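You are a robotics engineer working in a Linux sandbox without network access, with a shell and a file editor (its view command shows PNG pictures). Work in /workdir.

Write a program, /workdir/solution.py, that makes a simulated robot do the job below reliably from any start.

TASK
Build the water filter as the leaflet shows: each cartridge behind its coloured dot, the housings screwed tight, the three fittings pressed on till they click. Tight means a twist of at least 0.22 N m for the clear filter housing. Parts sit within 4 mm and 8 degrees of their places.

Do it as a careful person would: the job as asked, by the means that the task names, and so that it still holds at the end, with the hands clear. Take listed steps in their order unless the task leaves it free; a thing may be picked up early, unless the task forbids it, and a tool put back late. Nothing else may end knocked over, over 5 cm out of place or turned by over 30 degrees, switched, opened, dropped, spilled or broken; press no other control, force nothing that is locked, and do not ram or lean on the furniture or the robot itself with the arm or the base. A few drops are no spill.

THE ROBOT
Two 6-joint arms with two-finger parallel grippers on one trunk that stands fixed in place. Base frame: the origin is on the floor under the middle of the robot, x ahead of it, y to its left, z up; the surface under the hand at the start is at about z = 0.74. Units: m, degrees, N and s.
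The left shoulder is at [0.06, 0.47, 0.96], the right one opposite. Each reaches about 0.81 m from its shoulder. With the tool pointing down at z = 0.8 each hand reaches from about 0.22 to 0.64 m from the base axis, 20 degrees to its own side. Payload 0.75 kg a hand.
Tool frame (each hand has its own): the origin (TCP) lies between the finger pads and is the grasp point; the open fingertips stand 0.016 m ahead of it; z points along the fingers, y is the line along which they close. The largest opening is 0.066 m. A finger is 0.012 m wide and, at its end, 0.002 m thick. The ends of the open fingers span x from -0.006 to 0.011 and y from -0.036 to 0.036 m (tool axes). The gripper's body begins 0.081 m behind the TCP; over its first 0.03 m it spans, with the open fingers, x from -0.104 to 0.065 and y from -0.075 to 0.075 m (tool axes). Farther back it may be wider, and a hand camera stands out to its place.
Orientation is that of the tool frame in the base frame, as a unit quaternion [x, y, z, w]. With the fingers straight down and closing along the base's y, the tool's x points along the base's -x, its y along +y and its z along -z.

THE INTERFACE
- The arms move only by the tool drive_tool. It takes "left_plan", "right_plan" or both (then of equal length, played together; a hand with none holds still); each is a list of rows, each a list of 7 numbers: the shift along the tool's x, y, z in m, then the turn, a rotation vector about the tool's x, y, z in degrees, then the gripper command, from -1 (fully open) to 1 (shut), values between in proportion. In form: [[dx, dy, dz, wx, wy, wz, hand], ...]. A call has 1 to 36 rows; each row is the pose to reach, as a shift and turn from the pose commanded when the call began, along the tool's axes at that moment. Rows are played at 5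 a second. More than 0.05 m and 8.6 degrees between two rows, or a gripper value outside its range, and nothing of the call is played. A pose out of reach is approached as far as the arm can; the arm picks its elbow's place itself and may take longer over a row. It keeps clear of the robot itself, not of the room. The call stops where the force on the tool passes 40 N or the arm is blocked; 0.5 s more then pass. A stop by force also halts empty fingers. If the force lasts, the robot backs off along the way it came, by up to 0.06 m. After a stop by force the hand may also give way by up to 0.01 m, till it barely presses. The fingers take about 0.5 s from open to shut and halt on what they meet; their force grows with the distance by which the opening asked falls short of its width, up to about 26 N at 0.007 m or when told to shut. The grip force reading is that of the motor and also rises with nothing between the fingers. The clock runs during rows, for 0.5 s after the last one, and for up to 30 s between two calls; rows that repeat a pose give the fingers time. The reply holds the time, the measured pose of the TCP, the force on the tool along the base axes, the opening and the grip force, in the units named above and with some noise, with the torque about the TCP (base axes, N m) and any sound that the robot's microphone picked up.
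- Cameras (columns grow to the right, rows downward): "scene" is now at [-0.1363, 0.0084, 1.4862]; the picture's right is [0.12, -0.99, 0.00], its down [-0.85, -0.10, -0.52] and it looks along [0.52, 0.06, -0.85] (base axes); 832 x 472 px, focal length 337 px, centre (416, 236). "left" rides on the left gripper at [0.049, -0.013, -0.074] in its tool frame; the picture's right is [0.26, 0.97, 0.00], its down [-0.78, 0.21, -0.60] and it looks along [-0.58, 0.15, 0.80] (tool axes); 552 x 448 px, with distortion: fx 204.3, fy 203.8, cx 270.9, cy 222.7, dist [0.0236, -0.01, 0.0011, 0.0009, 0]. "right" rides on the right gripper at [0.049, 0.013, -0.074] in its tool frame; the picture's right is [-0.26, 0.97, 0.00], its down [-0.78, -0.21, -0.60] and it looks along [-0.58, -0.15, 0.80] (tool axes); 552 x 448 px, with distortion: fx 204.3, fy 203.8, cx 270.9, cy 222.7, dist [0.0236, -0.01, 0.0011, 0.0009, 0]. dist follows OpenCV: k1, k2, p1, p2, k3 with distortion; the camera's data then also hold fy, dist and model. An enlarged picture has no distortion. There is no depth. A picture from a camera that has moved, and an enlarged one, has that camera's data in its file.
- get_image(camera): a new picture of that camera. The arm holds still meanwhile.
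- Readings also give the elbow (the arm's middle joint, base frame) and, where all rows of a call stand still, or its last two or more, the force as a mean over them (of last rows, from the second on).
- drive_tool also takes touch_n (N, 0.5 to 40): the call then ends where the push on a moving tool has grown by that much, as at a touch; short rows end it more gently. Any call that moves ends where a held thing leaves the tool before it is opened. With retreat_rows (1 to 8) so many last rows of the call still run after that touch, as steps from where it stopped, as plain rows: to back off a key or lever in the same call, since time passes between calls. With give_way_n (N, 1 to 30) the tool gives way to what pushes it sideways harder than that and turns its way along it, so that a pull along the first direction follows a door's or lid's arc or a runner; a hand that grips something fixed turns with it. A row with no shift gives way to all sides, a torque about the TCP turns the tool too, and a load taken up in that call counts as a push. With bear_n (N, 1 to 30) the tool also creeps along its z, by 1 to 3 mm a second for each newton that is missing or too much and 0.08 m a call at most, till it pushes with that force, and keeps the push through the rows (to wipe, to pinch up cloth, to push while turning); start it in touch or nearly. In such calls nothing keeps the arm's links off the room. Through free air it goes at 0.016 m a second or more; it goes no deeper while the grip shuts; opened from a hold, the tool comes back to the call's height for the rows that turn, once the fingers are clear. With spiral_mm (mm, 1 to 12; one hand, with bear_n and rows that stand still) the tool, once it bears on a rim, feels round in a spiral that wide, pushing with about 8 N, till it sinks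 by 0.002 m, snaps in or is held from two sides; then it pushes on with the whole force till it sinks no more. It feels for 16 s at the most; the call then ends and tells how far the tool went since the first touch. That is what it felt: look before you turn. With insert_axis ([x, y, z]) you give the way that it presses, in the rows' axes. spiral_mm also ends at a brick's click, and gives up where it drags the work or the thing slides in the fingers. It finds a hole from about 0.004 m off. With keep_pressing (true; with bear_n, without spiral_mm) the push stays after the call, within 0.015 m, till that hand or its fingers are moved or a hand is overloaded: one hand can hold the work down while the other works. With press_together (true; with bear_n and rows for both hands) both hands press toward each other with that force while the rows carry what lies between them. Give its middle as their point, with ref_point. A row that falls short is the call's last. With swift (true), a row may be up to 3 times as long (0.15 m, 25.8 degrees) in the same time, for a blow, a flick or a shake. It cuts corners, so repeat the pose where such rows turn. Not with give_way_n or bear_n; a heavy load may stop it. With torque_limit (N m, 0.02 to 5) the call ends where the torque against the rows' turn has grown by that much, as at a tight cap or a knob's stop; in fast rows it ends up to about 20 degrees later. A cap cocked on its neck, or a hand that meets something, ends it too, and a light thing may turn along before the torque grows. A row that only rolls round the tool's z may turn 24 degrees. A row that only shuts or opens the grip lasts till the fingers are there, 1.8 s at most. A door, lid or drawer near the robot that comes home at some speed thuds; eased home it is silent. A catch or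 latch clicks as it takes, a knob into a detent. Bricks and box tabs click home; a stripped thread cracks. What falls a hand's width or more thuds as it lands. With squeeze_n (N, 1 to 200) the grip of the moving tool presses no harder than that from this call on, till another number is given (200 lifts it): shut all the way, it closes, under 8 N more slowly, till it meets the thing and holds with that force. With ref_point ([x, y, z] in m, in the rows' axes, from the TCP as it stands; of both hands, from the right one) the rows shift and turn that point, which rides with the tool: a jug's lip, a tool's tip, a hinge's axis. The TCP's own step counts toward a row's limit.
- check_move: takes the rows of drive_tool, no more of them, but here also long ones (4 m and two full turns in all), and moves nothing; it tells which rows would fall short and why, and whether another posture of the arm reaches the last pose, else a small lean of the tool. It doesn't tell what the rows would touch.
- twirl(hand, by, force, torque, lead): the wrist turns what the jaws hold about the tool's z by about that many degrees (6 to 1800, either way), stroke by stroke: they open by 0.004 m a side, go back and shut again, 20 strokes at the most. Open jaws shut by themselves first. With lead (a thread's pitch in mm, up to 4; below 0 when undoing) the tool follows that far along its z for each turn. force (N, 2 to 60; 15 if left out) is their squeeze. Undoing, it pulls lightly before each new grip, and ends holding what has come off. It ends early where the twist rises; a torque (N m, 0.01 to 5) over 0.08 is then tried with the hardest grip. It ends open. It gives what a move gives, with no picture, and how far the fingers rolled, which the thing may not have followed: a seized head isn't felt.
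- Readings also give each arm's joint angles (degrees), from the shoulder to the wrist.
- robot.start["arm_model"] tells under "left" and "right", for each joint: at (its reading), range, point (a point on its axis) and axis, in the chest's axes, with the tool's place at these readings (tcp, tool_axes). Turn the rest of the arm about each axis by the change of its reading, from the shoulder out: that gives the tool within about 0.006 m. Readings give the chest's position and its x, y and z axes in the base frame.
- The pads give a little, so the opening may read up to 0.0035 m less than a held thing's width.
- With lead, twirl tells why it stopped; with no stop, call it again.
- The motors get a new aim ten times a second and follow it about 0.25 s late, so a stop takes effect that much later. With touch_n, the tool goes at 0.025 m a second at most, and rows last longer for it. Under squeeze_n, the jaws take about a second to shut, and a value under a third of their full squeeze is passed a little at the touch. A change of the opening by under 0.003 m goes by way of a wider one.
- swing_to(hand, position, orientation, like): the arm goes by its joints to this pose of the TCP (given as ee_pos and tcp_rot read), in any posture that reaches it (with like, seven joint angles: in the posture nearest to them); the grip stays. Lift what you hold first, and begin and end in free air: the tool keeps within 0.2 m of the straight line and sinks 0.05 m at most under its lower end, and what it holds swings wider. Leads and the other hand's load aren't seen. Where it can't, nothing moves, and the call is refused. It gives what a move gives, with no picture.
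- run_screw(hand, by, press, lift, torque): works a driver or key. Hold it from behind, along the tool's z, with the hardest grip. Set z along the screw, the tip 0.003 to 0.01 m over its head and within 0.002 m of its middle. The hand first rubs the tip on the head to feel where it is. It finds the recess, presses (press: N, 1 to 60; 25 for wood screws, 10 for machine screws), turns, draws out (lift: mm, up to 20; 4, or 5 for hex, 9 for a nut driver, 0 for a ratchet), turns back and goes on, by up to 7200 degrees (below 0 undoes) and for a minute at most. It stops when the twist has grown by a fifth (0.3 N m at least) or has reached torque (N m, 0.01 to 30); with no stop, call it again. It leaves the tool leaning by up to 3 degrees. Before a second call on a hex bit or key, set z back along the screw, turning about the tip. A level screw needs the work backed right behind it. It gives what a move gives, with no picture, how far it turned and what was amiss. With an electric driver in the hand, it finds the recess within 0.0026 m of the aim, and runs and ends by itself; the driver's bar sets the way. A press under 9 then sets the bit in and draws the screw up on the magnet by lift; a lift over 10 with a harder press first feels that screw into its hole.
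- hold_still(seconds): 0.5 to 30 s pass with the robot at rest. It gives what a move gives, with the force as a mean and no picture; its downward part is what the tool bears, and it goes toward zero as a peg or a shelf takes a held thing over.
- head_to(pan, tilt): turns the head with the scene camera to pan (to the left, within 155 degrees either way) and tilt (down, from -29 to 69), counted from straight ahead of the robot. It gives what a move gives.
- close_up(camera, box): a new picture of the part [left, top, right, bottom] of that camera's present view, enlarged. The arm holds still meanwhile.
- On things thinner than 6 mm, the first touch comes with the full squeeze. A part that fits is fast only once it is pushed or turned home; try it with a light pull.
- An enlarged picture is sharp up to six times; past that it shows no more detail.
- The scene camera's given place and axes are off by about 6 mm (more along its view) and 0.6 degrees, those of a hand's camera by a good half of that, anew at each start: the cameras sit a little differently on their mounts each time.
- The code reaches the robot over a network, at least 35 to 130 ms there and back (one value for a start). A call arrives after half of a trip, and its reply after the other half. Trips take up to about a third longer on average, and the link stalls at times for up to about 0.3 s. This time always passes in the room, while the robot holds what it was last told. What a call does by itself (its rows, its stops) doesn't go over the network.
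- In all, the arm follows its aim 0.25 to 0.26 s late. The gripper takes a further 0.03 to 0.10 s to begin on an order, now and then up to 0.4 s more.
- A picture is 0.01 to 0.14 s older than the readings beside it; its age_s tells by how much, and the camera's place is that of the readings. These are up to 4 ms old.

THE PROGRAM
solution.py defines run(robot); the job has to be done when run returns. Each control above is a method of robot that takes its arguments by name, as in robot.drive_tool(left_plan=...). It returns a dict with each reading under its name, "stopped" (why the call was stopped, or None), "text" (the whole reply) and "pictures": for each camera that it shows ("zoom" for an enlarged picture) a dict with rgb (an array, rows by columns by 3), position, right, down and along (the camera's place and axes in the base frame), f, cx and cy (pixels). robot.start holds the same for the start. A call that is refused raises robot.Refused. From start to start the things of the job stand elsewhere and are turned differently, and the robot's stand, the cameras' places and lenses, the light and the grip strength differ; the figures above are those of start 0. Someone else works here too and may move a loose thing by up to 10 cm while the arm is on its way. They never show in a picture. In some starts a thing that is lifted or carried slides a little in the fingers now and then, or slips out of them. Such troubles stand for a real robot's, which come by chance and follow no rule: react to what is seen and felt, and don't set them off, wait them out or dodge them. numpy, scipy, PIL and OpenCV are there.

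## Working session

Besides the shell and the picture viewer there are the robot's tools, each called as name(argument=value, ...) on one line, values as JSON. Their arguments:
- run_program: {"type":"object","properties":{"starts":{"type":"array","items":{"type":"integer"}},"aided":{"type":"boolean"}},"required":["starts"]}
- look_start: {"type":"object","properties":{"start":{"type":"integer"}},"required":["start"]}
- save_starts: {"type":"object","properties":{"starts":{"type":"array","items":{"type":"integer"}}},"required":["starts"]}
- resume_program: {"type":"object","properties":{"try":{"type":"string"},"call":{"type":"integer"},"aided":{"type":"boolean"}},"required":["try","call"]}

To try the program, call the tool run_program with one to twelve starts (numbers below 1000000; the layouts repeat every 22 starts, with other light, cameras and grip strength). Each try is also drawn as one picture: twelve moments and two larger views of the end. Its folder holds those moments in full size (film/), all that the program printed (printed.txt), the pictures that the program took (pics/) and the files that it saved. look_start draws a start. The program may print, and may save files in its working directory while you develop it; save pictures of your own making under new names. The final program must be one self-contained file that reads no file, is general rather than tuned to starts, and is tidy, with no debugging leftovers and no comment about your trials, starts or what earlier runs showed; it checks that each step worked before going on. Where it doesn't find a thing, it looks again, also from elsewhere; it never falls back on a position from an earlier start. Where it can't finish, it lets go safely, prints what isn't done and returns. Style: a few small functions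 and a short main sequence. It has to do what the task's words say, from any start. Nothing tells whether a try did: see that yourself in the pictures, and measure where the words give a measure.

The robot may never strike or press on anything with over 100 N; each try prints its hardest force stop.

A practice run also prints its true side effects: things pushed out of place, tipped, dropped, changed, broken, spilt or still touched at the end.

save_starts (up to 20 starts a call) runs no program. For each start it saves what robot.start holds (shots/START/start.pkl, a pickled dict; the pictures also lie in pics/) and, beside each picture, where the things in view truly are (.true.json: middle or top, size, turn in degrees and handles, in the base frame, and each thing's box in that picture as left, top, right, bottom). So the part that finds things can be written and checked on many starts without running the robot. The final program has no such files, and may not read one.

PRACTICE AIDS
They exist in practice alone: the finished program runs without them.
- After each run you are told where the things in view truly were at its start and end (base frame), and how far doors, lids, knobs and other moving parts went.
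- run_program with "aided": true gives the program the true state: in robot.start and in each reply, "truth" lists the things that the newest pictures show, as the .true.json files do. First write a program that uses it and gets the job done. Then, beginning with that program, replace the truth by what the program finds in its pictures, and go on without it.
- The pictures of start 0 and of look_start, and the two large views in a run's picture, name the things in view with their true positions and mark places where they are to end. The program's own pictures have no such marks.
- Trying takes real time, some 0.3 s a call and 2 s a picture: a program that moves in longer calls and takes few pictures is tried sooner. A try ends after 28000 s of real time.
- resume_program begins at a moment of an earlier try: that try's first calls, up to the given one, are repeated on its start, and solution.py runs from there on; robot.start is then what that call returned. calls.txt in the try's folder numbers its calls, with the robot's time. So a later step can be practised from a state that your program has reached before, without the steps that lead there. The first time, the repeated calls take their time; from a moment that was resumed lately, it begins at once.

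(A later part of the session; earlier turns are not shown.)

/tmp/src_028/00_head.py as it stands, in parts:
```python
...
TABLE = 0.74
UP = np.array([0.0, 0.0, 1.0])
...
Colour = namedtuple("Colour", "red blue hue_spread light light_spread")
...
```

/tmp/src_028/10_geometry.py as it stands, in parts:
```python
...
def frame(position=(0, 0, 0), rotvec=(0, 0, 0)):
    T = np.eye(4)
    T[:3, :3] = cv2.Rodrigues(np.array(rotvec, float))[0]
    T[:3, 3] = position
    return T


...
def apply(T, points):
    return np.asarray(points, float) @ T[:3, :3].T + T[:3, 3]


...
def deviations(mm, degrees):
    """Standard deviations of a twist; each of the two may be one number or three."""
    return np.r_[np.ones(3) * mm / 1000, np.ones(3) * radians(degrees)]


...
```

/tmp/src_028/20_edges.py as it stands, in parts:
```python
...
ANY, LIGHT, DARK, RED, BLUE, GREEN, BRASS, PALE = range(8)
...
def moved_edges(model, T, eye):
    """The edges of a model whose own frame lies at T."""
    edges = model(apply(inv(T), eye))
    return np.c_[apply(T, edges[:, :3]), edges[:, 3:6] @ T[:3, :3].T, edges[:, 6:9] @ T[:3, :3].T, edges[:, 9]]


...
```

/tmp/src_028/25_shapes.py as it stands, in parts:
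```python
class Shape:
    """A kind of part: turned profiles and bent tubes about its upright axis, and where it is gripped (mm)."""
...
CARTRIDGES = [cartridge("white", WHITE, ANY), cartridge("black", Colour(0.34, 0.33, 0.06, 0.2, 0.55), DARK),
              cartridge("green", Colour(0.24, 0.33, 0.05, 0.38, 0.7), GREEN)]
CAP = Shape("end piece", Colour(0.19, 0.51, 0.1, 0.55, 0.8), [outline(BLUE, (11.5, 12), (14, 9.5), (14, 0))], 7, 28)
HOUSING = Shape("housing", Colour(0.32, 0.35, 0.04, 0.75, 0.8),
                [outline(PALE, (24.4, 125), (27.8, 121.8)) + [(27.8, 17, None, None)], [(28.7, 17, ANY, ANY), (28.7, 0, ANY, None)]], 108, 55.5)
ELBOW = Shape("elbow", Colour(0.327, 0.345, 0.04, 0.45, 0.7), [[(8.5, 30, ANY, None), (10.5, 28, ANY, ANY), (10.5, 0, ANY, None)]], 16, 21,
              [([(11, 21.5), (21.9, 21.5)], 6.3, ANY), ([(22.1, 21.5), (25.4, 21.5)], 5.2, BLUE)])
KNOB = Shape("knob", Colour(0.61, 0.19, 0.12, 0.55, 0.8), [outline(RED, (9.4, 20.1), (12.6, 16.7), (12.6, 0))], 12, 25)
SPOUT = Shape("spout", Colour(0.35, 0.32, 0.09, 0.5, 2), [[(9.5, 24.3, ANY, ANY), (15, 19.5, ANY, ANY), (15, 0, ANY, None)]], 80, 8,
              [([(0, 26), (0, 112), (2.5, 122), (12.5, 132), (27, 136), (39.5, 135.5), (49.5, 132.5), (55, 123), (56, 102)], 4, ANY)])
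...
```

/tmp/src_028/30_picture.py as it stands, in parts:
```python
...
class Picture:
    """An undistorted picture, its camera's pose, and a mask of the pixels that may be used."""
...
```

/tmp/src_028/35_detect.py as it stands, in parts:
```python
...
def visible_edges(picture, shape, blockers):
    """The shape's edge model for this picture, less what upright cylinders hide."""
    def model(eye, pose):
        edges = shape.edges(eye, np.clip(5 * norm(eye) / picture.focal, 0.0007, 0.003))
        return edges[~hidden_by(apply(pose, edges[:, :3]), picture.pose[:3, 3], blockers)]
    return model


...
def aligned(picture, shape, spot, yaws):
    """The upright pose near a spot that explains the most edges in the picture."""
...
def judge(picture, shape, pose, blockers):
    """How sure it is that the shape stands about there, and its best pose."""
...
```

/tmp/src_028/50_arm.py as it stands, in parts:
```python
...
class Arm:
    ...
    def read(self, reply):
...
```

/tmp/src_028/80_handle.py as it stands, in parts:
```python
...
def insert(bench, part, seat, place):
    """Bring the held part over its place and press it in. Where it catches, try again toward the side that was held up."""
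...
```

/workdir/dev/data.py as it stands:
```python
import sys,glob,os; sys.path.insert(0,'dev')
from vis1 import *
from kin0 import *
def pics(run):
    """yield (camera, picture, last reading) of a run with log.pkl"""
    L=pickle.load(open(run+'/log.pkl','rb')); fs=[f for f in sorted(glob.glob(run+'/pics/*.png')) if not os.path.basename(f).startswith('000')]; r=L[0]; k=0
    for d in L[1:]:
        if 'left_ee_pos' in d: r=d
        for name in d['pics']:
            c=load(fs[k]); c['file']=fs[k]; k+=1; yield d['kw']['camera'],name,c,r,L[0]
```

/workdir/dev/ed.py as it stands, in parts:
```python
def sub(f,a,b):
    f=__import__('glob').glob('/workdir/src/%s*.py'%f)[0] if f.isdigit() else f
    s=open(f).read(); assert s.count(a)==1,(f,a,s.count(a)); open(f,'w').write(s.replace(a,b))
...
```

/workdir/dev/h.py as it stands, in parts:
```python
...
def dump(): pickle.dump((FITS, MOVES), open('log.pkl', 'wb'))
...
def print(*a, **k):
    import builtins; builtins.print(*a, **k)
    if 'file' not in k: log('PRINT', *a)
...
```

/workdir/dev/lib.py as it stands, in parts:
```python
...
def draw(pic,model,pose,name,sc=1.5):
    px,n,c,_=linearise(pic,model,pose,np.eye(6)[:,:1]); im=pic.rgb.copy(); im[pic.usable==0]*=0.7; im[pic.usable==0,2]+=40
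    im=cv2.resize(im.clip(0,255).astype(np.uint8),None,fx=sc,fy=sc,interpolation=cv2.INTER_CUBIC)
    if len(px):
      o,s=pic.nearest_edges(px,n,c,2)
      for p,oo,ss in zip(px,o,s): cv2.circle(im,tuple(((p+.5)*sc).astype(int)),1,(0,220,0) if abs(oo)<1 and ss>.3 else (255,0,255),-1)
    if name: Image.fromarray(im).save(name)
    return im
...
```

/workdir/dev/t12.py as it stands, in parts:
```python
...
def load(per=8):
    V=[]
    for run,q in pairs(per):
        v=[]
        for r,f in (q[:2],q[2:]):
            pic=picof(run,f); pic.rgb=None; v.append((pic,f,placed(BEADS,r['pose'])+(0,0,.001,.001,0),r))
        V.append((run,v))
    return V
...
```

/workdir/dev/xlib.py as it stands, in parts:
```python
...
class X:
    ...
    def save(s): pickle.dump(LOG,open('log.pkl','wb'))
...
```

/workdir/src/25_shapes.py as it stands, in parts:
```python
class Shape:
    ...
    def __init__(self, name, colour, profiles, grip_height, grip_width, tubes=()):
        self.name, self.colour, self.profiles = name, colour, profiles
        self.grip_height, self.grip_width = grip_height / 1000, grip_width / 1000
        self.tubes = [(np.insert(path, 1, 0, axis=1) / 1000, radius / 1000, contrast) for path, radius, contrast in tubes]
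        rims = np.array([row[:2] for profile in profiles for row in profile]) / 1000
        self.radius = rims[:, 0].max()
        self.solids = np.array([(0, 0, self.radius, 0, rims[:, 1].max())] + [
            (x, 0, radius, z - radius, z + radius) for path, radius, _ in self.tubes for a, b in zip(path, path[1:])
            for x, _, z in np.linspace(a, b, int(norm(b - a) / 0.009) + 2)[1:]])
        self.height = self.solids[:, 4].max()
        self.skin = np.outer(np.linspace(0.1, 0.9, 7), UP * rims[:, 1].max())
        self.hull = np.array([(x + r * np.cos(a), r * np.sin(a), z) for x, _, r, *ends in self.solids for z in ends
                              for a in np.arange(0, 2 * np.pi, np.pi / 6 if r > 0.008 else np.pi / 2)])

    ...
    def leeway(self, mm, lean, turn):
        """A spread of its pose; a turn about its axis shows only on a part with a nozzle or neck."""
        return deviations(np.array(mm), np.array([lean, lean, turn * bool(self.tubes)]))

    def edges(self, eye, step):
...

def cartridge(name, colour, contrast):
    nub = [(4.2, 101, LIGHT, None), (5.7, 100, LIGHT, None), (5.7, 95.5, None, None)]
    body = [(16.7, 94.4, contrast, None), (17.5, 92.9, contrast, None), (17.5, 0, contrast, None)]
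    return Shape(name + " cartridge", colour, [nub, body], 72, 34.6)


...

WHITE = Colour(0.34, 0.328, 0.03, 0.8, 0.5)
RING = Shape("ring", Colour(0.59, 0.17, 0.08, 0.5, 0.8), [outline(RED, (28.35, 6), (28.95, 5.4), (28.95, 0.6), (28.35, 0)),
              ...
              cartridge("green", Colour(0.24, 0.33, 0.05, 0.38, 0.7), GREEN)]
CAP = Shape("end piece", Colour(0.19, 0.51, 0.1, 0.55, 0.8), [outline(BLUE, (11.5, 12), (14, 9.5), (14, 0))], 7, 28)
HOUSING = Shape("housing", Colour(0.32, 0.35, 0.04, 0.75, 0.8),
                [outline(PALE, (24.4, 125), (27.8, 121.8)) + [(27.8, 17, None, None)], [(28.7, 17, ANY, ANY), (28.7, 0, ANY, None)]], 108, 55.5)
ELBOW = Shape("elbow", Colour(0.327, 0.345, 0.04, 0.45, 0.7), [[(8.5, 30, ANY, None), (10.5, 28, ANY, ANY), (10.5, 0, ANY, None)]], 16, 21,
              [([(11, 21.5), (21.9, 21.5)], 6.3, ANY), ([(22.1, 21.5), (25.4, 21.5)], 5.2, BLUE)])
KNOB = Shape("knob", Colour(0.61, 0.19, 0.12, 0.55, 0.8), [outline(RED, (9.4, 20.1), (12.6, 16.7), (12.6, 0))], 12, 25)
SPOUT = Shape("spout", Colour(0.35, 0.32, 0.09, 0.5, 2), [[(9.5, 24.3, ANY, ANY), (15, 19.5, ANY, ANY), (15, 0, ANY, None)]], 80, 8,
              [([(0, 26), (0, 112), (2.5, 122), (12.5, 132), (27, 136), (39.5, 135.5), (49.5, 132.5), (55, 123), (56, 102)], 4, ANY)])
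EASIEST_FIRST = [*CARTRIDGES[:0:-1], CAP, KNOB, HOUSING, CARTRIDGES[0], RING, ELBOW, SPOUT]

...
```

```bash
cd /workdir; cat dev/h.py; cat mk.sh; cat dev/ed.py; cat dev/mocks.sh; cat dev/mock.py; cat dev/e12.py
```

```text
# ---- experiment helpers
import pickle, time
from PIL import Image
np.set_printoptions(precision=2, suppress=True, linewidth=170)
def mm(v): return np.round(np.array(v) * ([1000] * 3 + [57.3] * 3)[:len(v)], 1)
def draw(pic, model, pose, name):
    px, n, c, _ = linearise(pic, model, pose, np.eye(6)[:, :1]); im = pic.rgb.copy(); im[pic.usable == 0] *= 0.8; im[pic.usable == 0, 2] += 30
    im = im.clip(0, 255).astype(np.uint8)
    if len(px):
        o, s = pic.nearest_edges(px, n, c, 2)
        for p, oo, ss in zip(px, o, s): cv2.circle(im, tuple(np.round(p).astype(int).tolist()), 1, (0, 220, 0) if abs(oo) < 1 and ss > .3 else (255, 0, 255), -1)
    Image.fromarray(im).save(name, quality=88)
def extra(r): return [l[:250] for l in r['text'].split('\n') if not l.startswith(('clock', 'left_', 'right_', 'chest', 'head pan', 'left joints', 'right joints', 'truth'))]
import traceback, base64, zlib
FILE = []; FITS = []; MOVES = []; N = [0, 0, 0]; LAST = {}
def log(*a):
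    if not FILE: FILE.append(open('log.txt', 'w'))
    print('#%d' % N[1], *a, file=FILE[0], flush=True)
def brief(a, tag=''):
    r = a.reply; log(tag, 't%.0f' % r['clock'], mm(a.pose()[:3, 3]), 'F', r[a.side + '_force'], 'M', r[a.side + '_moment'], 'w', a.width, extra(r))
class Spy:
    def __init__(s, robot): s.robot = robot; s.start = robot.start; s.Refused = robot.Refused
    def __getattr__(s, name):
        def call(**kw):
            if N[1] > CAP_CALLS: raise KeyboardInterrupt
            N[1] += 1; r = getattr(s.robot, name)(**kw); LAST['r'] = r
            if kw.get('camera') == 'scene' and 'truth' in r: LAST['truth'] = r['truth']
            e = [l for l in extra(r) if not l.startswith('stops so far')]
            if e and name not in ('close_up', 'get_image'): log('   ', name, [l.replace('; the commanded pose is now the measured one', ' C=M').replace('approached as far as the arm can', '').replace('it sank and bears again, or is held from two sides', 'sank')[:150] for l in e])
            return r
        return call
_fit = fit
def fit(picture, model, pose, spread):
    f = _fit(picture, model, pose, spread); LAST['f'] = f, spread; return f
_observe = Bench.observe
def observe(self, camera, picture, body, model):
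    before = body.pose(); ok = _observe(self, camera, picture, body, model); f, spread = LAST['f']; N[0] += 1
    name = body.shape.name if hasattr(body, 'shape') else 'fingers'
    draw(picture, model, f.pose, 'fit%03d_%s.jpg' % (N[0], name.replace(' ', '_')))
    FITS.append(dict(n=N[0], call=N[1], name=name, cam=picture.pose, f=picture.focal, c=picture.centre, usable=np.packbits(picture.usable), prior=before, pose=f.pose, spread=spread, q=f.quality, count=f.count, camera=camera.name, hand=camera.arm.pose() if camera.arm else None))
    log('  fit%d' % N[0], camera.name, name, 'OK' if ok else 'BAD', 'q%.2f' % f.quality, 'n%d' % f.count, 'chi%.1f' % norm(f.unknowns), mm(difference(f.pose, before)))
    return ok
Bench.observe = observe
_lower = Arm.lower
def lower(self, pose, point=PINCH, tolerance=0.015, back=UP):
    n = N[1]; _lower(self, pose, point, tolerance, back); miss = apply(self.pose(), point) - apply(pose, point)
    MOVES.append(dict(call=N[1], n=N[1] - n, miss=miss, tol=tolerance, angles=self.angles))
    if N[1] - n > 8: log('  lower x%d' % (N[1] - n), mm(miss), np.degrees(self.angles).round())
Arm.lower = lower
def dump(): pickle.dump((FITS, MOVES), open('log.pkl', 'wb'))
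def truth_text(T, names, every=False): return [(t['name'][:5], *t['centre'], t['yaw'], t['tilt']) for t in T if any(n in t['name'] for n in names) and (every or t['foot_top_z'][0] > 0.745 or t['tilt'] or 'base' in t['name'])]
def show(robot, *names):
    if 'truth' in LAST: log('  truth', truth_text(robot.get_image(camera='scene')['truth'], names))
def hook(name, before=None, after=None, owner=None):
    old = getattr(owner, name) if owner else globals()[name]
    def new(*a, **k):
        if before: before(*a)
        r = old(*a, **k)
        if after: after(r, *a)
        return r
    setattr(owner, name, new) if owner else globals().__setitem__(name, new)
def print(*a, **k):
    import builtins; builtins.print(*a, **k)
    if 'file' not in k: log('PRINT', *a)
def logged(name):
    old = globals()[name]
    def new(*a):
        t = time.time(); r = old(*a); LAST[name] = r, time.time() - t; return r
    globals()[name] = new
_cheapest = cheapest
def plan_after(r, b, parts, seat):
    cost, g, part, goal = r; c = b.station_costs(part, part.foot(), 0.05)[b.arms.index(g.arm), steps_of(g.tilt * 2), steps_of(g.azimuth)]
    log('PLAN', part.shape.name, 'direct' if goal is seat else 'RELAY %s' % mm(goal.at), g.arm.side, np.degrees(g[1:]).round(), mm(part.foot()), 'pick cost %.1f of %.1f' % (c, cost))
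hook('plan', after=plan_after)
hook('pick', after=lambda r, b, p, g: log('in hand', mm(apply(p.local(), (0, 0, p.shape.grip_height))), g.arm.width))
def bear_before(a, force, *r):
    for p in LAST['b'].held(a): log('  bear', force, 'foot in base', mm(apply(inv(LAST['b'].base.pose()), p.pose()[:3, 3])), 'tool yaw %.0f' % np.degrees(yaw_of(inv(LAST['b'].base.pose()) @ a.pose())), 'slid', mm(difference(p.local(), p.anchor)))
def bear_after(r, a, force, *x):
    for p in LAST['b'].held(a): log('  sunk', mm(apply(inv(LAST['b'].base.pose()), p.pose()[:3, 3])), a.force, a.width)
hook('bear', bear_before, bear_after, Arm)
def las_after(r, b, p, seat, scope):
    T = inv(b.base.pose()) @ p.pose(); log('  seen', mm(T[:3, 3]), 'lean', np.degrees(T[:2, 2]).round(1))
def swing_before(a, angles): LAST['low'] = a.pose()[2, 3]
def swing_after(r, a, angles):
    for p in LAST['b'].held(a): log('  carried', p.shape.name, 'foot at %.0f' % (1000 * (p.pose()[2, 3] - TABLE)), 'sag %.0f' % (1000 * (a.command - a.reading)[2, 3]))
hook('swing', swing_before, swing_after, Arm)
hook('look_at_seat', after=las_after)
hook('put', before=lambda p, anchor, spread, carrier=None: carrier and p.anchor is not None and log('  sits', mm(difference(p.local(), anchor))), owner=Thing)
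hook('forget', before=lambda p: log('FORGET', p.shape.name, mm(p.pose()[:3, 3])), owner=Thing)
hook('judge', after=lambda r, pic, sh, pose, bl: (r[0] < 0.32 or pic.focal > 1100) and log('  judge', sh.name, '%.2f' % r[0], mm(r[1][:2, 3]), '%.0f' % np.degrees(yaw_of(r[1])), 'f%d' % pic.focal))
hook('plan_strokes', after=lambda r, b, h: log('STROKES', r[0].side, np.degrees(r[1]).round(), np.degrees(r[2][[0, -1]]).round()))
def stroke_after(r, a, axis, angle):
    LAST['turn'] = LAST.get('turn', 0) + np.degrees(r[0]); T = truth_text(a.robot.get_image(camera='scene')['truth'], ['housing', 'base']) if 'truth' in LAST and WATCH else ''
    log('  stroke %.0f sum %.0f' % (np.degrees(r[0]), LAST['turn']), bool(r[1]), T and [t[1:] for t in T if t[0] == 'water' or norm(np.array(t[1:3]) - axis[:2]) < .03])
hook('stroke', after=stroke_after)
hook('cartridge_order', before=lambda b: log('DOTS', *b.dots))
CAP_CALLS = 1350; TRIES = 5; WATCH = False; STATE = None; DONE = []
def save_state(b):
    things = [b.base] + b.parts; owners = things + b.arms
    start = dict(b.start0, pictures={k: dict(v, rgb=np.zeros(v['rgb'].shape, np.uint8)) for k, v in b.start0['pictures'].items()}, truth=None)
    s = dict(start=start, mean=b.belief.mean, cov=b.belief.covariance, done=list(DONE), origin=b.origin, dots=b.dots, call=N[1],
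             things=[(t.anchor, owners.index(t.carrier) if t.carrier else None, t.seated, t.sureness) for t in things], arms=[(a.lead, a.opening, a.command) for a in b.arms],
             cams=[(c.given, c.white, dict(c.lens, rgb=np.zeros(c.lens['rgb'].shape, np.uint8))) for c in [b.head] + [a.camera for a in b.arms]])
    open('state%02d_call%d.txt' % (len(DONE), N[1]), 'w').write('STATE = %r\n' % base64.b64encode(zlib.compress(pickle.dumps(s))))
def restore(robot):
    s = pickle.loads(zlib.decompress(base64.b64decode(STATE))); now = robot.start; robot.start = s['start']; b = Bench(robot); things = [b.base] + b.parts; owners = things + b.arms
    for a, v in zip(b.arms, s['arms']): a.read(now); a.lead, a.opening, a.command = v
    b.belief.mean, b.belief.covariance, b.origin, b.dots = s['mean'], s['cov'], s['origin'], s['dots']
    for t, (anchor, k, seated, sure) in zip(things, s['things']): t.anchor, t.carrier, t.seated, t.sureness = anchor, None if k is None else owners[k], seated, sure
    for c, v in zip([b.head] + [a.camera for a in b.arms], s['cams']): c.given, c.white, c.lens = v
    LAST['skip'] = s['done']; N[1] = s['call']; return b
def step(name):
    old = globals()[name]
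    def new(b, what):
        if len(DONE) < len(LAST.get('skip', [])): DONE.append(LAST['skip'][len(DONE)]); return DONE[-1] is not None and b.parts[DONE[-1]]
        if len(DONE) >= STOP: raise Setback('dev stop')
        save_state(b); LAST['turn'] = 0; log('STEP', len(DONE), name, what.shape.name, 'real %.0f s' % (time.time() - LAST['t0']))
        try: r = old(b, what)
        except Setback as e:
            if what.shape.name.endswith(('cartridge', 'housing')) and name == 'install': raise
            print('DEV SKIP', e); recover(b); r = None
        DONE.append(r and b.parts.index(r)); dump(); show(b.robot, what.shape.name, 'base'); return r
    globals()[name] = new
STOP = 99; step('install'); step('screw')
def init_after(r, b, robot): LAST['b'] = b; b.start0 = robot.start
hook('__init__', after=init_after, owner=Bench)
_run = run
def run(robot):
    LAST['t0'] = time.time()
    try:
        if STATE:
            b = restore(Spy(robot))
            try: build(b)
            except Setback as e: print('Not done:', e)
            recover(b)
        else: _run(Spy(robot))
    except KeyboardInterrupt: log('PRINT call cap')
    except Exception: log(traceback.format_exc()); raise
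    finally: dump(); log('END real %.0f s' % (time.time() - LAST['t0']), 'began %.0f' % (LAST['t0'] % 100000), 'cpu %.0f' % time.process_time())
#!/bin/sh
cat src/*.py dev/h.py "$@" > solution.py && python3 -m py_compile solution.py
def sub(f,a,b):
    f=__import__('glob').glob('/workdir/src/%s*.py'%f)[0] if f.isdigit() else f
    s=open(f).read(); assert s.count(a)==1,(f,a,s.count(a)); open(f,'w').write(s.replace(a,b))
def between(f,a,b,new):
    f=__import__('glob').glob('/workdir/src/%s*.py'%f)[0] if f.isdigit() else f
    s=open(f).read(); i=s.index(a); j=s.index(b,i) if b else len(s); open(f,'w').write(s[:i]+new+s[j:])
#!/bin/bash
# dev/mocks.sh starts... : planner summary on the mock
printf '%s\n' "$@" | xargs -P2 -I{} sh -c 'OMP_NUM_THREADS=1 python3 dev/mock.py {} fast > /tmp/mock{}.out 2>&1'
for s in "$@"; do echo "$s: $(grep -E 'PLAN|PRINT|Error' /tmp/mock$s/log.txt | sed -E 's/^#[0-9]+ //; s/PLAN (....)[a-z ]* direct (.)[a-z]* \[ *([0-9]+)\. +([0-9]+)\..* of ([0-9]+).*/\1:\2\3,\4=\5/; s/PLAN (....)[a-z ]* RELAY.*\] (l|r)(eft|ight) .* of ([0-9]+).*/\1>\2\4/' | tr '\n' ' ')"; done
# smoke test of solution.py on a kinematic stand-in: python3 dev/mock.py START
import pickle,json,sys,os,copy
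G={}; exec(compile(open('/workdir/solution.py').read(),'solution.py','exec'),G); globals().update({k:v for k,v in G.items() if not k.startswith('__')})
st=int(sys.argv[1]); os.makedirs('/tmp/mock%d'%st,exist_ok=True); os.chdir('/tmp/mock%d'%st)
class Mock:
    class Refused(Exception): pass
    def __init__(s):
        s.start=pickle.load(open(f'/workdir/shots/{st}/start.pkl','rb')); s.things=json.load(open(f'/workdir/shots/{st}/pics/000_scene.true.json'))['things']
        s.r={k:v for k,v in s.start.items()}; s.r['text']=''; s.T={h:frame(s.r[h+'_ee_pos'],Rotation.from_quat(s.r[h+'_tcp_rot']).as_rotvec()) for h in('left','right')}; s.held=0.03
    def out(s):
        for h,T in s.T.items(): s.r[h+'_ee_pos']=T[:3,3].tolist(); s.r[h+'_tcp_rot']=Rotation.from_matrix(T[:3,:3]).as_quat().tolist()
        return dict(s.r)
    def drive_tool(s,**k):
        json.dumps(k)
        for h in s.T:
            rows=k.get(h+'_plan')
            if rows:
                assert len(rows)<=36; P=[np.eye(4)]+[frame(r[:3],np.radians(r[3:6])) for r in rows]
                for a,b in zip(P,P[1:]): d=difference(b,a); assert norm(d[:3])<.05 and norm(d[3:])<.15,d
                s.T[h]=s.T[h]@P[-1]; s.r[h+'_gripper_width']=max((1-rows[-1][6])*.033,s.held)
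        return s.out()
    def swing_to(s,hand,position,orientation,like): s.T[hand]=frame(position,Rotation.from_quat(orientation).as_rotvec()); s.r[hand+'_joint angles']=like; return s.out()
    def close_up(s,camera,box): return {'text':'','pictures':{'zoom':s.start['pictures'][camera]}}
    def __getattr__(s,n): return lambda **k:(json.dumps(k),s.out())[1]
m=Mock()
def fakefit(picture,model,pose,spread):
    linearise(picture,model,pose,spread); f=Fit(pose,np.zeros(6),np.eye(6)*.1,.5,.5); G.get('LAST',{})['f']=f,spread; return f
G['fit']=fakefit; G['draw']=lambda *a:None

_pick=pick
def pick(b,part,g): m.held=part.shape.grip_width-.001; return _pick(b,part,g)
G['pick']=pick
def truth_parts(T):
    for t in T:
        for sh in EASIEST_FIRST+[BASE]:
            if sh.name in t['name']:
                yaw=radians(t['yaw']+{ELBOW:180,BASE:90}.get(sh,0)); off={'elbow':.0077,'spout':.0225}.get(sh.name,0)
                yield sh,frame((t['centre'][0]-off*np.cos(yaw),t['centre'][1]-off*np.sin(yaw),TABLE),UP*yaw)
import glob
f=glob.glob(f'/workdir/runs/018_start{st+22}/truth.pkl'); TP=list(truth_parts(pickle.load(open(f[0],'rb')) if f else m.things))
def fb(b):
    for sh,T in TP:
        t=b.base if sh is BASE else [p for p in b.parts if p.shape is sh and p.anchor is None][0]; t.put(T,deviations(1,1))
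    b.origin=b.base.pose(); b.dots=np.eye(3)*9
G['find_base']=fb; G['survey']=lambda *a:None; G['read_base']=lambda *a:True
_bear=Arm.bear
def bear(a,force,*r,**k):
    _bear(a,force,*r,**k); h=G['LAST']['b'].held(a); dz=(G['LAST'].get('z') or TABLE)-h[0].pose()[2,3] if h else -.004
    m.T[a.side]=raised(m.T[a.side],dz); a.read(m.out()); a.command=a.reading; return True
Arm.bear=bear
_insert=insert
def insert(b,p,seat,place): G['LAST']['z']=seat_pose(seat)[2,3]; r=_insert(b,p,seat,place); G['LAST']['z']=None; return r
G['insert']=insert
G['stroke']=lambda arm,axis,angle:(20,True) if G['LAST'].update(k=G['LAST'].get('k',0)+1) or G['LAST']['k']%3==1 else (0.1,True)
if len(sys.argv)>2: Bench.look=lambda *a:True; G['save_state']=lambda b:None
run(m)

def build(b):
    rnd = np.random.default_rng(int(b.base.pose()[0, 3] * 1e5)); OUT = []
    for sh in EASIEST_FIRST:
        try: find(b, sh)
        except Setback as e: print(e)
        if not any(b.missing(s) for s in EASIEST_FIRST): break
    for sh in [CAP, KNOB, ELBOW, CAP, SPOUT, CARTRIDGES[0], CAP, CARTRIDGES[1], HOUSING, CARTRIDGES[2], HOUSING, RING]:
        try:
            parts = [p for p in b.loose() if p.shape is sh]
            if not parts: continue
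            p = parts[0]; c = b.station_costs(p, p.foot(), 0.05) + np.roll(own_costs(sh), steps_of(yaw_of(p.pose())), 1) + abs(TILTS - radians(rnd.uniform(10, 45)))[:, None] * 8
            cost, g = cheapest(c[..., None], b.arms)
            if not np.isfinite(cost): continue
            pick(b, p, g); at = p.foot(); h = rnd.uniform(0.07, 0.2)
            g.arm.follow([raised(g.arm.pose(), TABLE + h - at[2])]); g.arm.grip(min(OPEN, sh.grip_width + 0.006)); g.arm.grip(OPEN); p.forget(); b.park()
            table = b.spots(0.05, 0); pic = b.head.picture(np.vstack([table, table + 0.1 * UP])); n0 = N[1]
            T = b.robot.get_image(camera='scene')['truth']; near = sorted([t for t in T if sh.name in t['name']], key=lambda t: norm(np.array(t['centre'][:2]) - at[:2]))
            log('DROP', sh.name, 'h%.0f' % (h * 1000), mm(at[:2]), [(t['centre'], t['yaw'], t['tilt'], t['foot_top_z']) for t in near[:1]])
            rec = dict(name=sh.name, truth=T, over=pic.rgb.astype(np.uint8), over_cam=(pic.focal, pic.centre), pose=b.head.pose(), white=b.head.white, base=b.base.pose(), origin=b.origin)
            if near:
                z = b.head.picture(np.array(near[0]['centre']) + np.r_[np.eye(3), -np.eye(3)] * max(near[0]['size']) * 0.6); rec.update(zoom=z.rgb.astype(np.uint8), zoom_cam=(z.focal, z.centre), thing=near[0])
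            OUT.append(rec); pickle.dump(OUT, open('drops.pkl', 'wb'))
        except Setback as e:
            print('setback', e); recover(b)
```

```bash
cd /workdir; cat dev/lib.py dev/t6.py dev/sv.py; cat > /tmp/a.py <<'E'
import pickle,glob,numpy as np,cv2
from PIL import Image
ims=[]
for f in sorted(glob.glob('runs/028_start*/drops.pkl')):
    for i,r in enumerate(pickle.load(open(f,'rb'))):
        t=r.get('thing')
        if t and t['centre'][2]>0.7 and t['tilt']>20:
            im=cv2.resize(r['zoom'][:,140:-140],(276,236)); cv2.putText(im,'%s %d %s t%d'%(f[14:16],i,r['name'][:7],t['tilt']),(2,14),0,.5,(255,255,0),1); ims.append(im)
print(len(ims))
while len(ims)%6: ims.append(ims[0]*0)
Image.fromarray(np.vstack([np.hstack(ims[i:i+6]) for i in range(0,len(ims),6)])).save('/tmp/fallen.jpg',quality=85)
E
python3 /tmp/a.py
```

```text
import glob,sys,pickle,json,os,time
sys.path.insert(0,'/workdir/dev')
exec(''.join(open(f).read() for f in sorted(glob.glob('/workdir/src/*.py'))))
from PIL import Image
import data as D
from kin0 import Kin,J as JJ
np.set_printoptions(precision=2,suppress=True,linewidth=170)
def draw(pic,model,pose,name,sc=1.5):
    px,n,c,_=linearise(pic,model,pose,np.eye(6)[:,:1]); im=pic.rgb.copy(); im[pic.usable==0]*=0.7; im[pic.usable==0,2]+=40
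    im=cv2.resize(im.clip(0,255).astype(np.uint8),None,fx=sc,fy=sc,interpolation=cv2.INTER_CUBIC)
    if len(px):
      o,s=pic.nearest_edges(px,n,c,2)
      for p,oo,ss in zip(px,o,s): cv2.circle(im,tuple(((p+.5)*sc).astype(int)),1,(0,220,0) if abs(oo)<1 and ss>.3 else (255,0,255),-1)
    if name: Image.fromarray(im).save(name)
    return im
def undist(c):
    if 'dist' not in c: return c
    K=np.array([[c['f'],0,c['cx']],[0,c['fy'],c['cy']],[0,0,1]]); K2=K.copy(); K2[1,1]=c['f']
    return dict(c,rgb=cv2.undistort(c['rgb'],K,np.array(c['dist'],float),None,K2))
# offline survey test on scene data
exec(open('dev/sv.py').read())
import sys
class Cam:
    arm=None
    def __init__(s,P,C,white): s.P=[Picture(p,C,white) for p in P]; s.n=0; s.white=white
    def picture(s,points):
        s.n+=1
        if np.ptp(points[:,1])>.3: return s.P[1]
        def inside(p): px=p.project(points); return min((px.min(0)).min(), (np.array(p.rgb.shape[1::-1])-px.max(0)).min())
        best=max(s.P[2:],key=inside); return best if inside(best)>-10 else s.P[1]
class R: pass
J=[]; _judge=judge
def judge(p,sh,spot,bl): r=_judge(p,sh,spot,bl); J.append((sh,*r)); return r
good={};bad={}
for run in RUNS:
    P,C,parts=scene(run); B=[T for s,T in parts if s is BASE][0]; pic=Picture(P[1],C); J.clear()
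    R.start=pickle.load(open('shots/0/start.pkl','rb')); b=Bench(R); b.base.put(B,deviations(1,1)); b.origin=B
    cam=Cam(P,C,pic.colour_at(apply(B,BASE.skin))); t=time.time(); survey(b,cam); t=time.time()-t
    err=lambda sh,T: min([(norm((T-U)[:3,3])*1000,abs(np.degrees(wrapped(yaw_of(T)-yaw_of(U))))*bool(sh.tubes)) for s,U in parts if s is sh] or [(999,0)])
    for sh in EASIEST_FIRST:
        good.setdefault(sh.name,[]).extend(max([q for s,q,T in J if s is sh and norm((T-U)[:3,3])<.006]+[0]) for s,U in parts if s is sh)
        bad.setdefault(sh.name,[]).append(max([q for s,q,T in J if s is sh and err(sh,T)[0]>8]+[0]))
    finds=[(p.shape,p.pose()) for p in b.known()[1:]]
    print(run[-2:],'%.1fs'%t,cam.n,len(finds),[(sh.name,*np.round(err(sh,T)).tolist()) for sh,T in finds if err(sh,T)[0]>4 or err(sh,T)[1]>8],'missing',[p.shape.name for p in b.parts if p.anchor is None])
print([p.focal for p in cam.P])
for n in good: print('%16s'%n,np.sort(good[n])[:5],'med %.2f'%np.median(good[n]),'false',np.sort(bad[n])[::-1][:4])
exec(open('dev/lib.py').read())
def loadpic(f):
    d=json.load(open(f[:-4]+'.json')); d['rgb']=np.array(Image.open(f).convert('RGB')); return d
def truth_parts(T):
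    out=[]
    for t in T:
        for sh in [RING,CAP,HOUSING,*CARTRIDGES,ELBOW,KNOB,SPOUT,BASE]:
            if sh.name in t['name'] and t['centre'][0]>0:
                yaw=radians(t['yaw']+{ELBOW:180,BASE:90}.get(sh,0)); off={'elbow':.0077,'spout':.0225}.get(sh.name,0)
                out.append((sh,frame((t['centre'][0]-off*np.cos(yaw),t['centre'][1]-off*np.sin(yaw),TABLE),UP*yaw)))
    return out
def scene(run):
    """pictures of an 018 run with the camera calibrated on the true poses"""
    P=[loadpic(f) for f in sorted(glob.glob(run+'/pics/01*_zoom.png'))]; parts=truth_parts(pickle.load(open(run+'/truth.pkl','rb')))
    cache=run+'/cam.npy'
    if not os.path.exists(cache):
        class R: start={'pictures':{'scene':P[0]}}
        B=Belief(); cam=Camera(R,B,'scene',deviations(np.array([5,5,9]),0.6))
        for k,shapes in ((0,[BASE]),(1,[RING,CAP,KNOB,CARTRIDGES[2]])):
            for sh,T in parts:
                if sh in shapes:
                    th=Thing(B,sh); th.put(T,deviations(np.array([.4,.4,.01]),np.array([.01,.01,.4]))); pic=Picture(P[k],cam.pose())
                    spread,gain=B.spread(lambda x: pic.pose@inv(cam.pose(x))@th.pose(x),deviations(.25,.12))
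                    f=fit(pic,lambda eye,pose: sh.edges(eye,0.003),th.pose(),spread)
                    if f.quality>.25: B.learn(gain,f)
        np.save(cache,cam.pose())
    return P,np.load(cache),parts
RUNS=sorted(glob.glob('runs/018_start*'))
33
```

View /tmp/fallen.jpg

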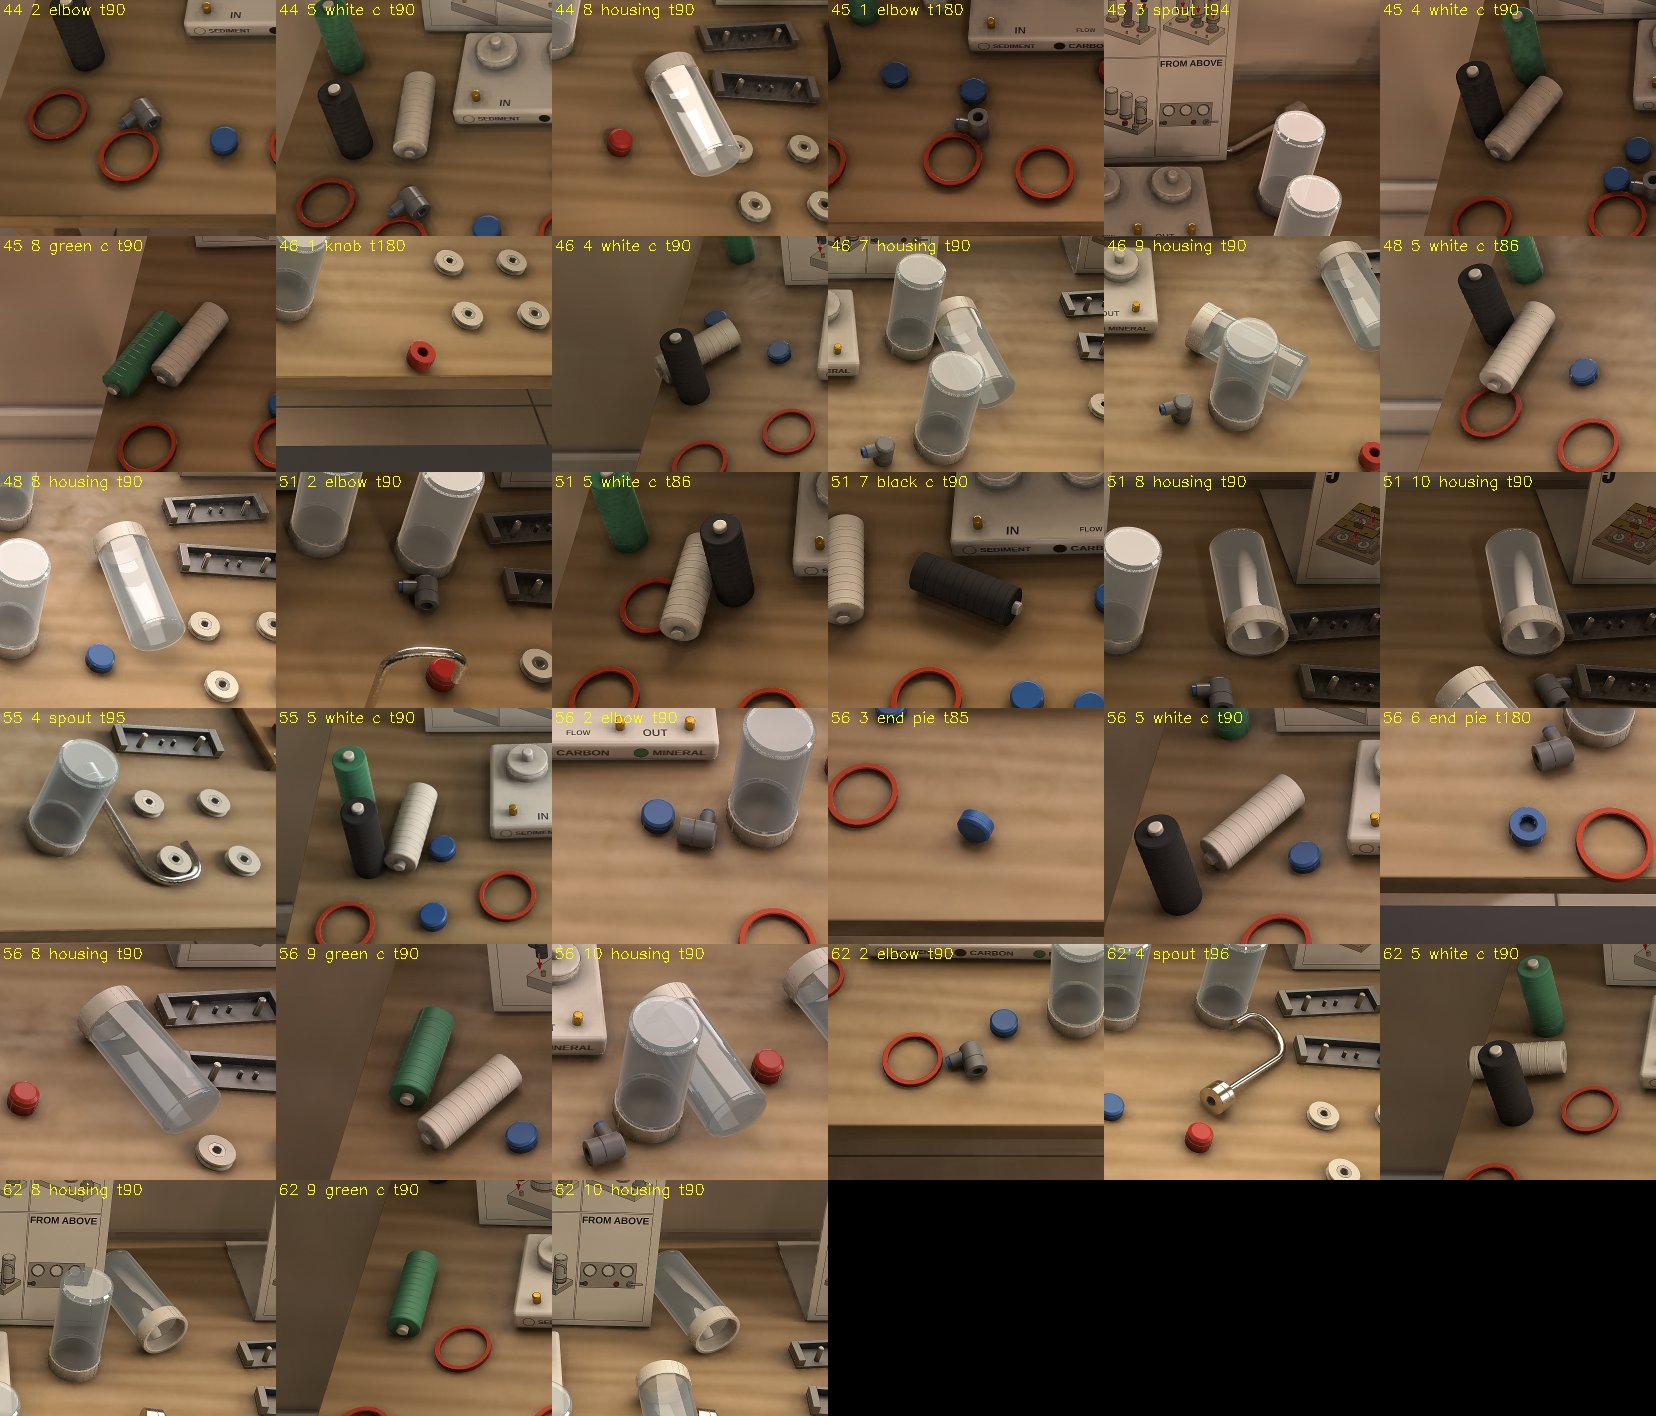

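```bash
cd /workdir; cat > /tmp/e.py <<'E'
exec(open('dev/ed.py').read())
sub('25','''        self.name, self.colour, self.profiles = name, colour, profiles
''','''        self.name, self.colour, self.profiles = name, colour, profiles
        self.upright, self.lie, self.falls, self.round = self, np.eye(4), [], not tubes
''')
sub('25','''        """A spread of its pose; a turn about its axis shows only on a part with a nozzle or neck."""
        return deviations(np.array(mm), np.array([lean, lean, turn * bool(self.tubes)]))
''','''        """A spread of its pose; a turn does not show on a round part."""
        return deviations(np.array(mm), np.array([lean, lean, turn * (not self.round)]))
''')
sub('25','''def cartridge(name''','''class Fallen(Shape):
    """A part on its side or on its head, a quarter turn from the shape it is righted to. Its frame lies on the table
    under its grip; the grip is given by its place on the part (x, z), its height and its width (mm)."""

    def __init__(self, righted, pitch, roll, grip, grip_height, grip_width):
        self.righted, self.upright, self.tubes = righted, righted.upright, []
        self.name, self.colour = "fallen " + self.upright.name, righted.colour
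        self.grip_height, self.grip_width = grip_height / 1000, grip_width / 1000
        self.round, self.radius = self.upright.round and pitch == 180, min(self.upright.radius, self.grip_height)
        self.lie = (frame(UP * self.grip_height, (0, -radians(pitch), 0)) @ frame(rotvec=UP * radians(roll))
                    @ frame(np.insert(grip, 1, 0) / -1000))
        balls = np.array([(x, 0, z, r) for x, _, r, bottom, top in self.upright.solids
                          for z in np.linspace(bottom, top, 2 * int((top - bottom) / (r + 0.002)) + 3)[1::2]])
        self.skin, self.hull = apply(self.lie, balls[:, :3]), apply(self.lie, self.upright.hull)
        self.height = self.hull[:, 2].max()
        self.solids = np.c_[self.skin[:, :2], balls[:, 3], 0 * balls[:, 3], np.minimum(self.skin[:, 2] + balls[:, 3], self.height)]
        self.upright.falls.append(self)

    def edges(self, eye, step):
        return moved_edges(partial(self.upright.edges, step=step), self.lie, eye)


def cartridge(name''')
sub('25','''    return Shape(name + " cartridge", colour, [nub, body], 72, 34.6)
''','''    return Shape(name + " cartridge", colour, [nub, body], 60, 34.6)
''')
sub('25','''WHITE = Colour(''','''def socket(radius):
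    return [(radius + 1, 0, None, None), (radius, 0, None, DARK)]


WHITE = Colour(''')
sub('25','(14, 9.5), (14, 0))]','(14, 9.5), (14, 0)) + socket(6.4)]')
sub('25','(10.5, 0, ANY, None)]], 16, 21,','(10.5, 0, ANY, None)] + socket(5)], 16, 21,')
sub('25','(12.6, 0))], 12, 25)','(12.6, 0)) + socket(5)], 12, 25)')
sub('25','''EASIEST_FIRST =''','''for kind in CARTRIDGES:
    Fallen(kind, 90, 0, (0, 50), 17.5, 34.6)
Fallen(HOUSING, 90, 0, (0, 60), 28.3, 55.5)
Fallen(Fallen(CAP, 90, 0, (0, 5.5), 14, 28), 180, 0, (0, 5.5), 6.5, 28)
Fallen(Fallen(KNOB, 90, 0, (0, 9), 12.6, 25), 180, 0, (0, 9), 11, 25)
Fallen(Fallen(ELBOW, 90, 102, (7.5, 21.5), 9, 35.9), 180, 90, (7.5, 21.5), 8.5, 35.9)
Fallen(ELBOW, 90, -102, (7.5, 21.5), 9, 35.9)
Fallen(SPOUT, 95, 92.5, (0, 45), 13, 8)
Fallen(SPOUT, 95, -92.5, (0, 45), 13, 8)
EASIEST_FIRST =''')
E
python3 /tmp/e.py; cat > dev/drops.py <<'E'
exec(open('dev/lib.py').read())
def drops():
    for f in sorted(glob.glob('runs/028_start*/drops.pkl')):
        for i,r in enumerate(pickle.load(open(f,'rb'))):
            t=r.get('thing')
            if t and t['centre'][2]>0.7:
                r['tag']='%s %d'%(f[14:16],i); r['shape']=[s for s in EASIEST_FIRST if s.name==r['name']][0]
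                r['O'],r['Z']=[Picture(dict(rgb=r[k],f=r[k+'_cam'][0],cx=r[k+'_cam'][1][0],cy=r[k+'_cam'][1][1]),r['pose'],r['white']) for k in('over','zoom')]
                yield r
E
cat > /tmp/a.py <<'E'
exec(open('dev/drops.py').read())
for s in EASIEST_FIRST:
    for v in s.falls: print(v.name, v.round, '%.3f'%v.height, 'hull z min %.4f'%v.hull[:,2].min(), len(v.solids))
ims=[]; OUT={}
for r in drops():
    t=r['thing']; sh=r['shape']
    if t['tilt']<20 and sh not in (CAP,KNOB,ELBOW): continue
    res=[]
    for v in [sh]+sh.falls:
        yaws=radians(np.arange(0,360,5)) if not v.round else [0]
        c=np.array([*t['centre'][:2],TABLE]); mid=(v.hull.max(0)+v.hull.min(0))/2*(1,1,0)
        best=max(((judge(r['Z'],v,aligned(r['Z'],v,c-apply(frame(rotvec=UP*y),mid),[y]),np.zeros((0,5)))) for y in yaws),key=lambda a:a[0])
        res.append((*best,v))
    q,T,v=max(res,key=lambda a:a[0]); OUT[r['tag']]=(([sh]+sh.falls).index(v),T)
    print(r['tag'],sh.name,'tilt',t['tilt'],['%.2f'%a[0] for a in res],flush=True)
    if t['tilt']>=20:
        im=draw(r['Z'],visible_edges(r['Z'],v,np.zeros((0,5))),T,None,1)
        im=cv2.resize(im[:,140:-140],(276,236),interpolation=cv2.INTER_AREA); cv2.putText(im,'%s %.2f'%(r['tag'],q),(2,14),0,.5,(255,255,0),1); ims.append(im)
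while len(ims)%6: ims.append(ims[0]*0)
Image.fromarray(np.vstack([np.hstack(ims[i:i+6]) for i in range(0,len(ims),6)])).save('/tmp/fallen.jpg',quality=88)
pickle.dump(OUT,open('/tmp/fallen_poses.pkl','wb'))
E
time python3 /tmp/a.py
```

```text
fallen green cartridge False 0.035 hull z min -0.0000 6
fallen black cartridge False 0.035 hull z min -0.0000 6
fallen end piece False 0.028 hull z min 0.0000 1
fallen end piece True 0.012 hull z min -0.0000 1
fallen knob False 0.025 hull z min 0.0000 2
fallen knob True 0.020 hull z min -0.0001 2
fallen housing False 0.057 hull z min -0.0004 5
fallen white cartridge False 0.035 hull z min -0.0000 6
fallen elbow False 0.021 hull z min -0.0002 9
fallen elbow False 0.030 hull z min 0.0000 9
fallen elbow False 0.021 hull z min -0.0002 9
fallen spout False 0.032 hull z min -0.0011 52
fallen spout False 0.032 hull z min -0.0011 52
44 0 end piece tilt 0 ['0.64', '0.30', '0.31']
44 1 knob tilt 0 ['0.11', '0.14', '0.03']
44 2 elbow tilt 90 ['0.22', '0.20', '0.16', '0.33']
44 3 end piece tilt 0 ['0.62', '0.27', '0.31']
44 5 white cartridge tilt 90 ['0.06', '0.62']
44 6 end piece tilt 0 ['0.55', '0.31', '0.26']
44 8 housing tilt 90 ['0.04', '0.36']
45 0 end piece tilt 0 ['0.62', '0.24', '0.31']
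45 1 elbow tilt 180 ['0.27', '0.15', '0.35', '0.15']
45 2 end piece tilt 0 ['0.56', '0.17', '0.29']
45 3 spout tilt 94 ['0.11', '0.17', '0.16']
45 4 white cartridge tilt 90 ['0.17', '0.66']
45 5 end piece tilt 0 ['0.61', '0.21', '0.31']
45 8 green cartridge tilt 90 ['0.02', '0.42']
46 0 end piece tilt 0 ['0.50', '0.28', '0.26']
46 1 knob tilt 180 ['0.34', '0.30', '0.39']
46 2 end piece tilt 0 ['0.46', '0.24', '0.23']
46 4 white cartridge tilt 90 ['0.01', '0.34']
46 5 end piece tilt 0 ['0.48', '0.24', '0.25']
46 7 housing tilt 90 ['0.05', '0.36']
46 9 housing tilt 90 ['0.07', '0.26']
48 0 end piece tilt 0 ['0.56', '0.29', '0.27']
48 1 knob tilt 0 ['0.26', '0.27', '0.15']
48 2 elbow tilt 0 ['0.32', '0.15', '0.28', '0.16']
48 3 end piece tilt 0 ['0.57', '0.25', '0.27']
48 5 white cartridge tilt 86 ['0.08', '0.46']
48 6 end piece tilt 0 ['0.55', '0.27', '0.27']
48 8 housing tilt 90 ['0.08', '0.42']
51 0 end piece tilt 0 ['0.57', '0.25', '0.30']
51 1 knob tilt 0 ['0.38', '0.27', '0.22']
51 2 elbow tilt 90 ['0.20', '0.17', '0.18', '0.37']
51 3 end piece tilt 0 ['0.58', '0.23', '0.31']
51 5 white cartridge tilt 86 ['0.16', '0.34']
51 6 end piece tilt 0 ['0.51', '0.24', '0.26']
51 7 black cartridge tilt 90 ['0.03', '0.36']
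51 8 housing tilt 90 ['0.05', '0.48']
51 10 housing tilt 90 ['0.04', '0.47']
55 0 end piece tilt 0 ['0.51', '0.20', '0.11']
55 1 knob tilt 0 ['0.44', '0.22', '0.24']
55 2 elbow tilt 0 ['0.32', '0.16', '0.20', '0.14']
55 3 end piece tilt 0 ['0.50', '0.26', '0.24']
55 4 spout tilt 95 ['0.14', '0.18', '0.23']
55 5 white cartridge tilt 90 ['0.08', '0.51']
55 6 end piece tilt 0 ['0.60', '0.19', '0.31']
56 0 end piece tilt 0 ['0.55', '0.24', '0.05']
56 1 knob tilt 0 ['0.32', '0.28', '0.15']
56 2 elbow tilt 90 ['0.20', '0.19', '0.19', '0.25']
56 3 end piece tilt 85 ['0.08', '0.23', '0.07']
56 5 white cartridge tilt 90 ['0.04', '0.44']
56 6 end piece tilt 180 ['0.46', '0.18', '0.26']
56 8 housing tilt 90 ['0.06', '0.23']
56 9 green cartridge tilt 90 ['0.03', '0.49']
56 10 housing tilt 90 ['0.03', '0.22']
62 0 end piece tilt 0 ['0.49', '0.28', '0.26']
62 1 knob tilt 0 ['0.47', '0.32', '0.25']
62 2 elbow tilt 90 ['0.29', '0.21', '0.14', '0.25']
62 3 end piece tilt 0 ['0.48', '0.34', '0.25']
62 4 spout tilt 96 ['0.12', '0.14', '0.25']
62 5 white cartridge tilt 90 ['0.09', '0.39']
62 6 end piece tilt 0 ['0.45', '0.27', '0.22']
62 8 housing tilt 90 ['0.06', '0.44']
62 9 green cartridge tilt 90 ['0.03', '0.59']
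62 10 housing tilt 90 ['0.06', '0.44']
real	3m16.822s
user	3m2.430s
sys	0m1.491s
```

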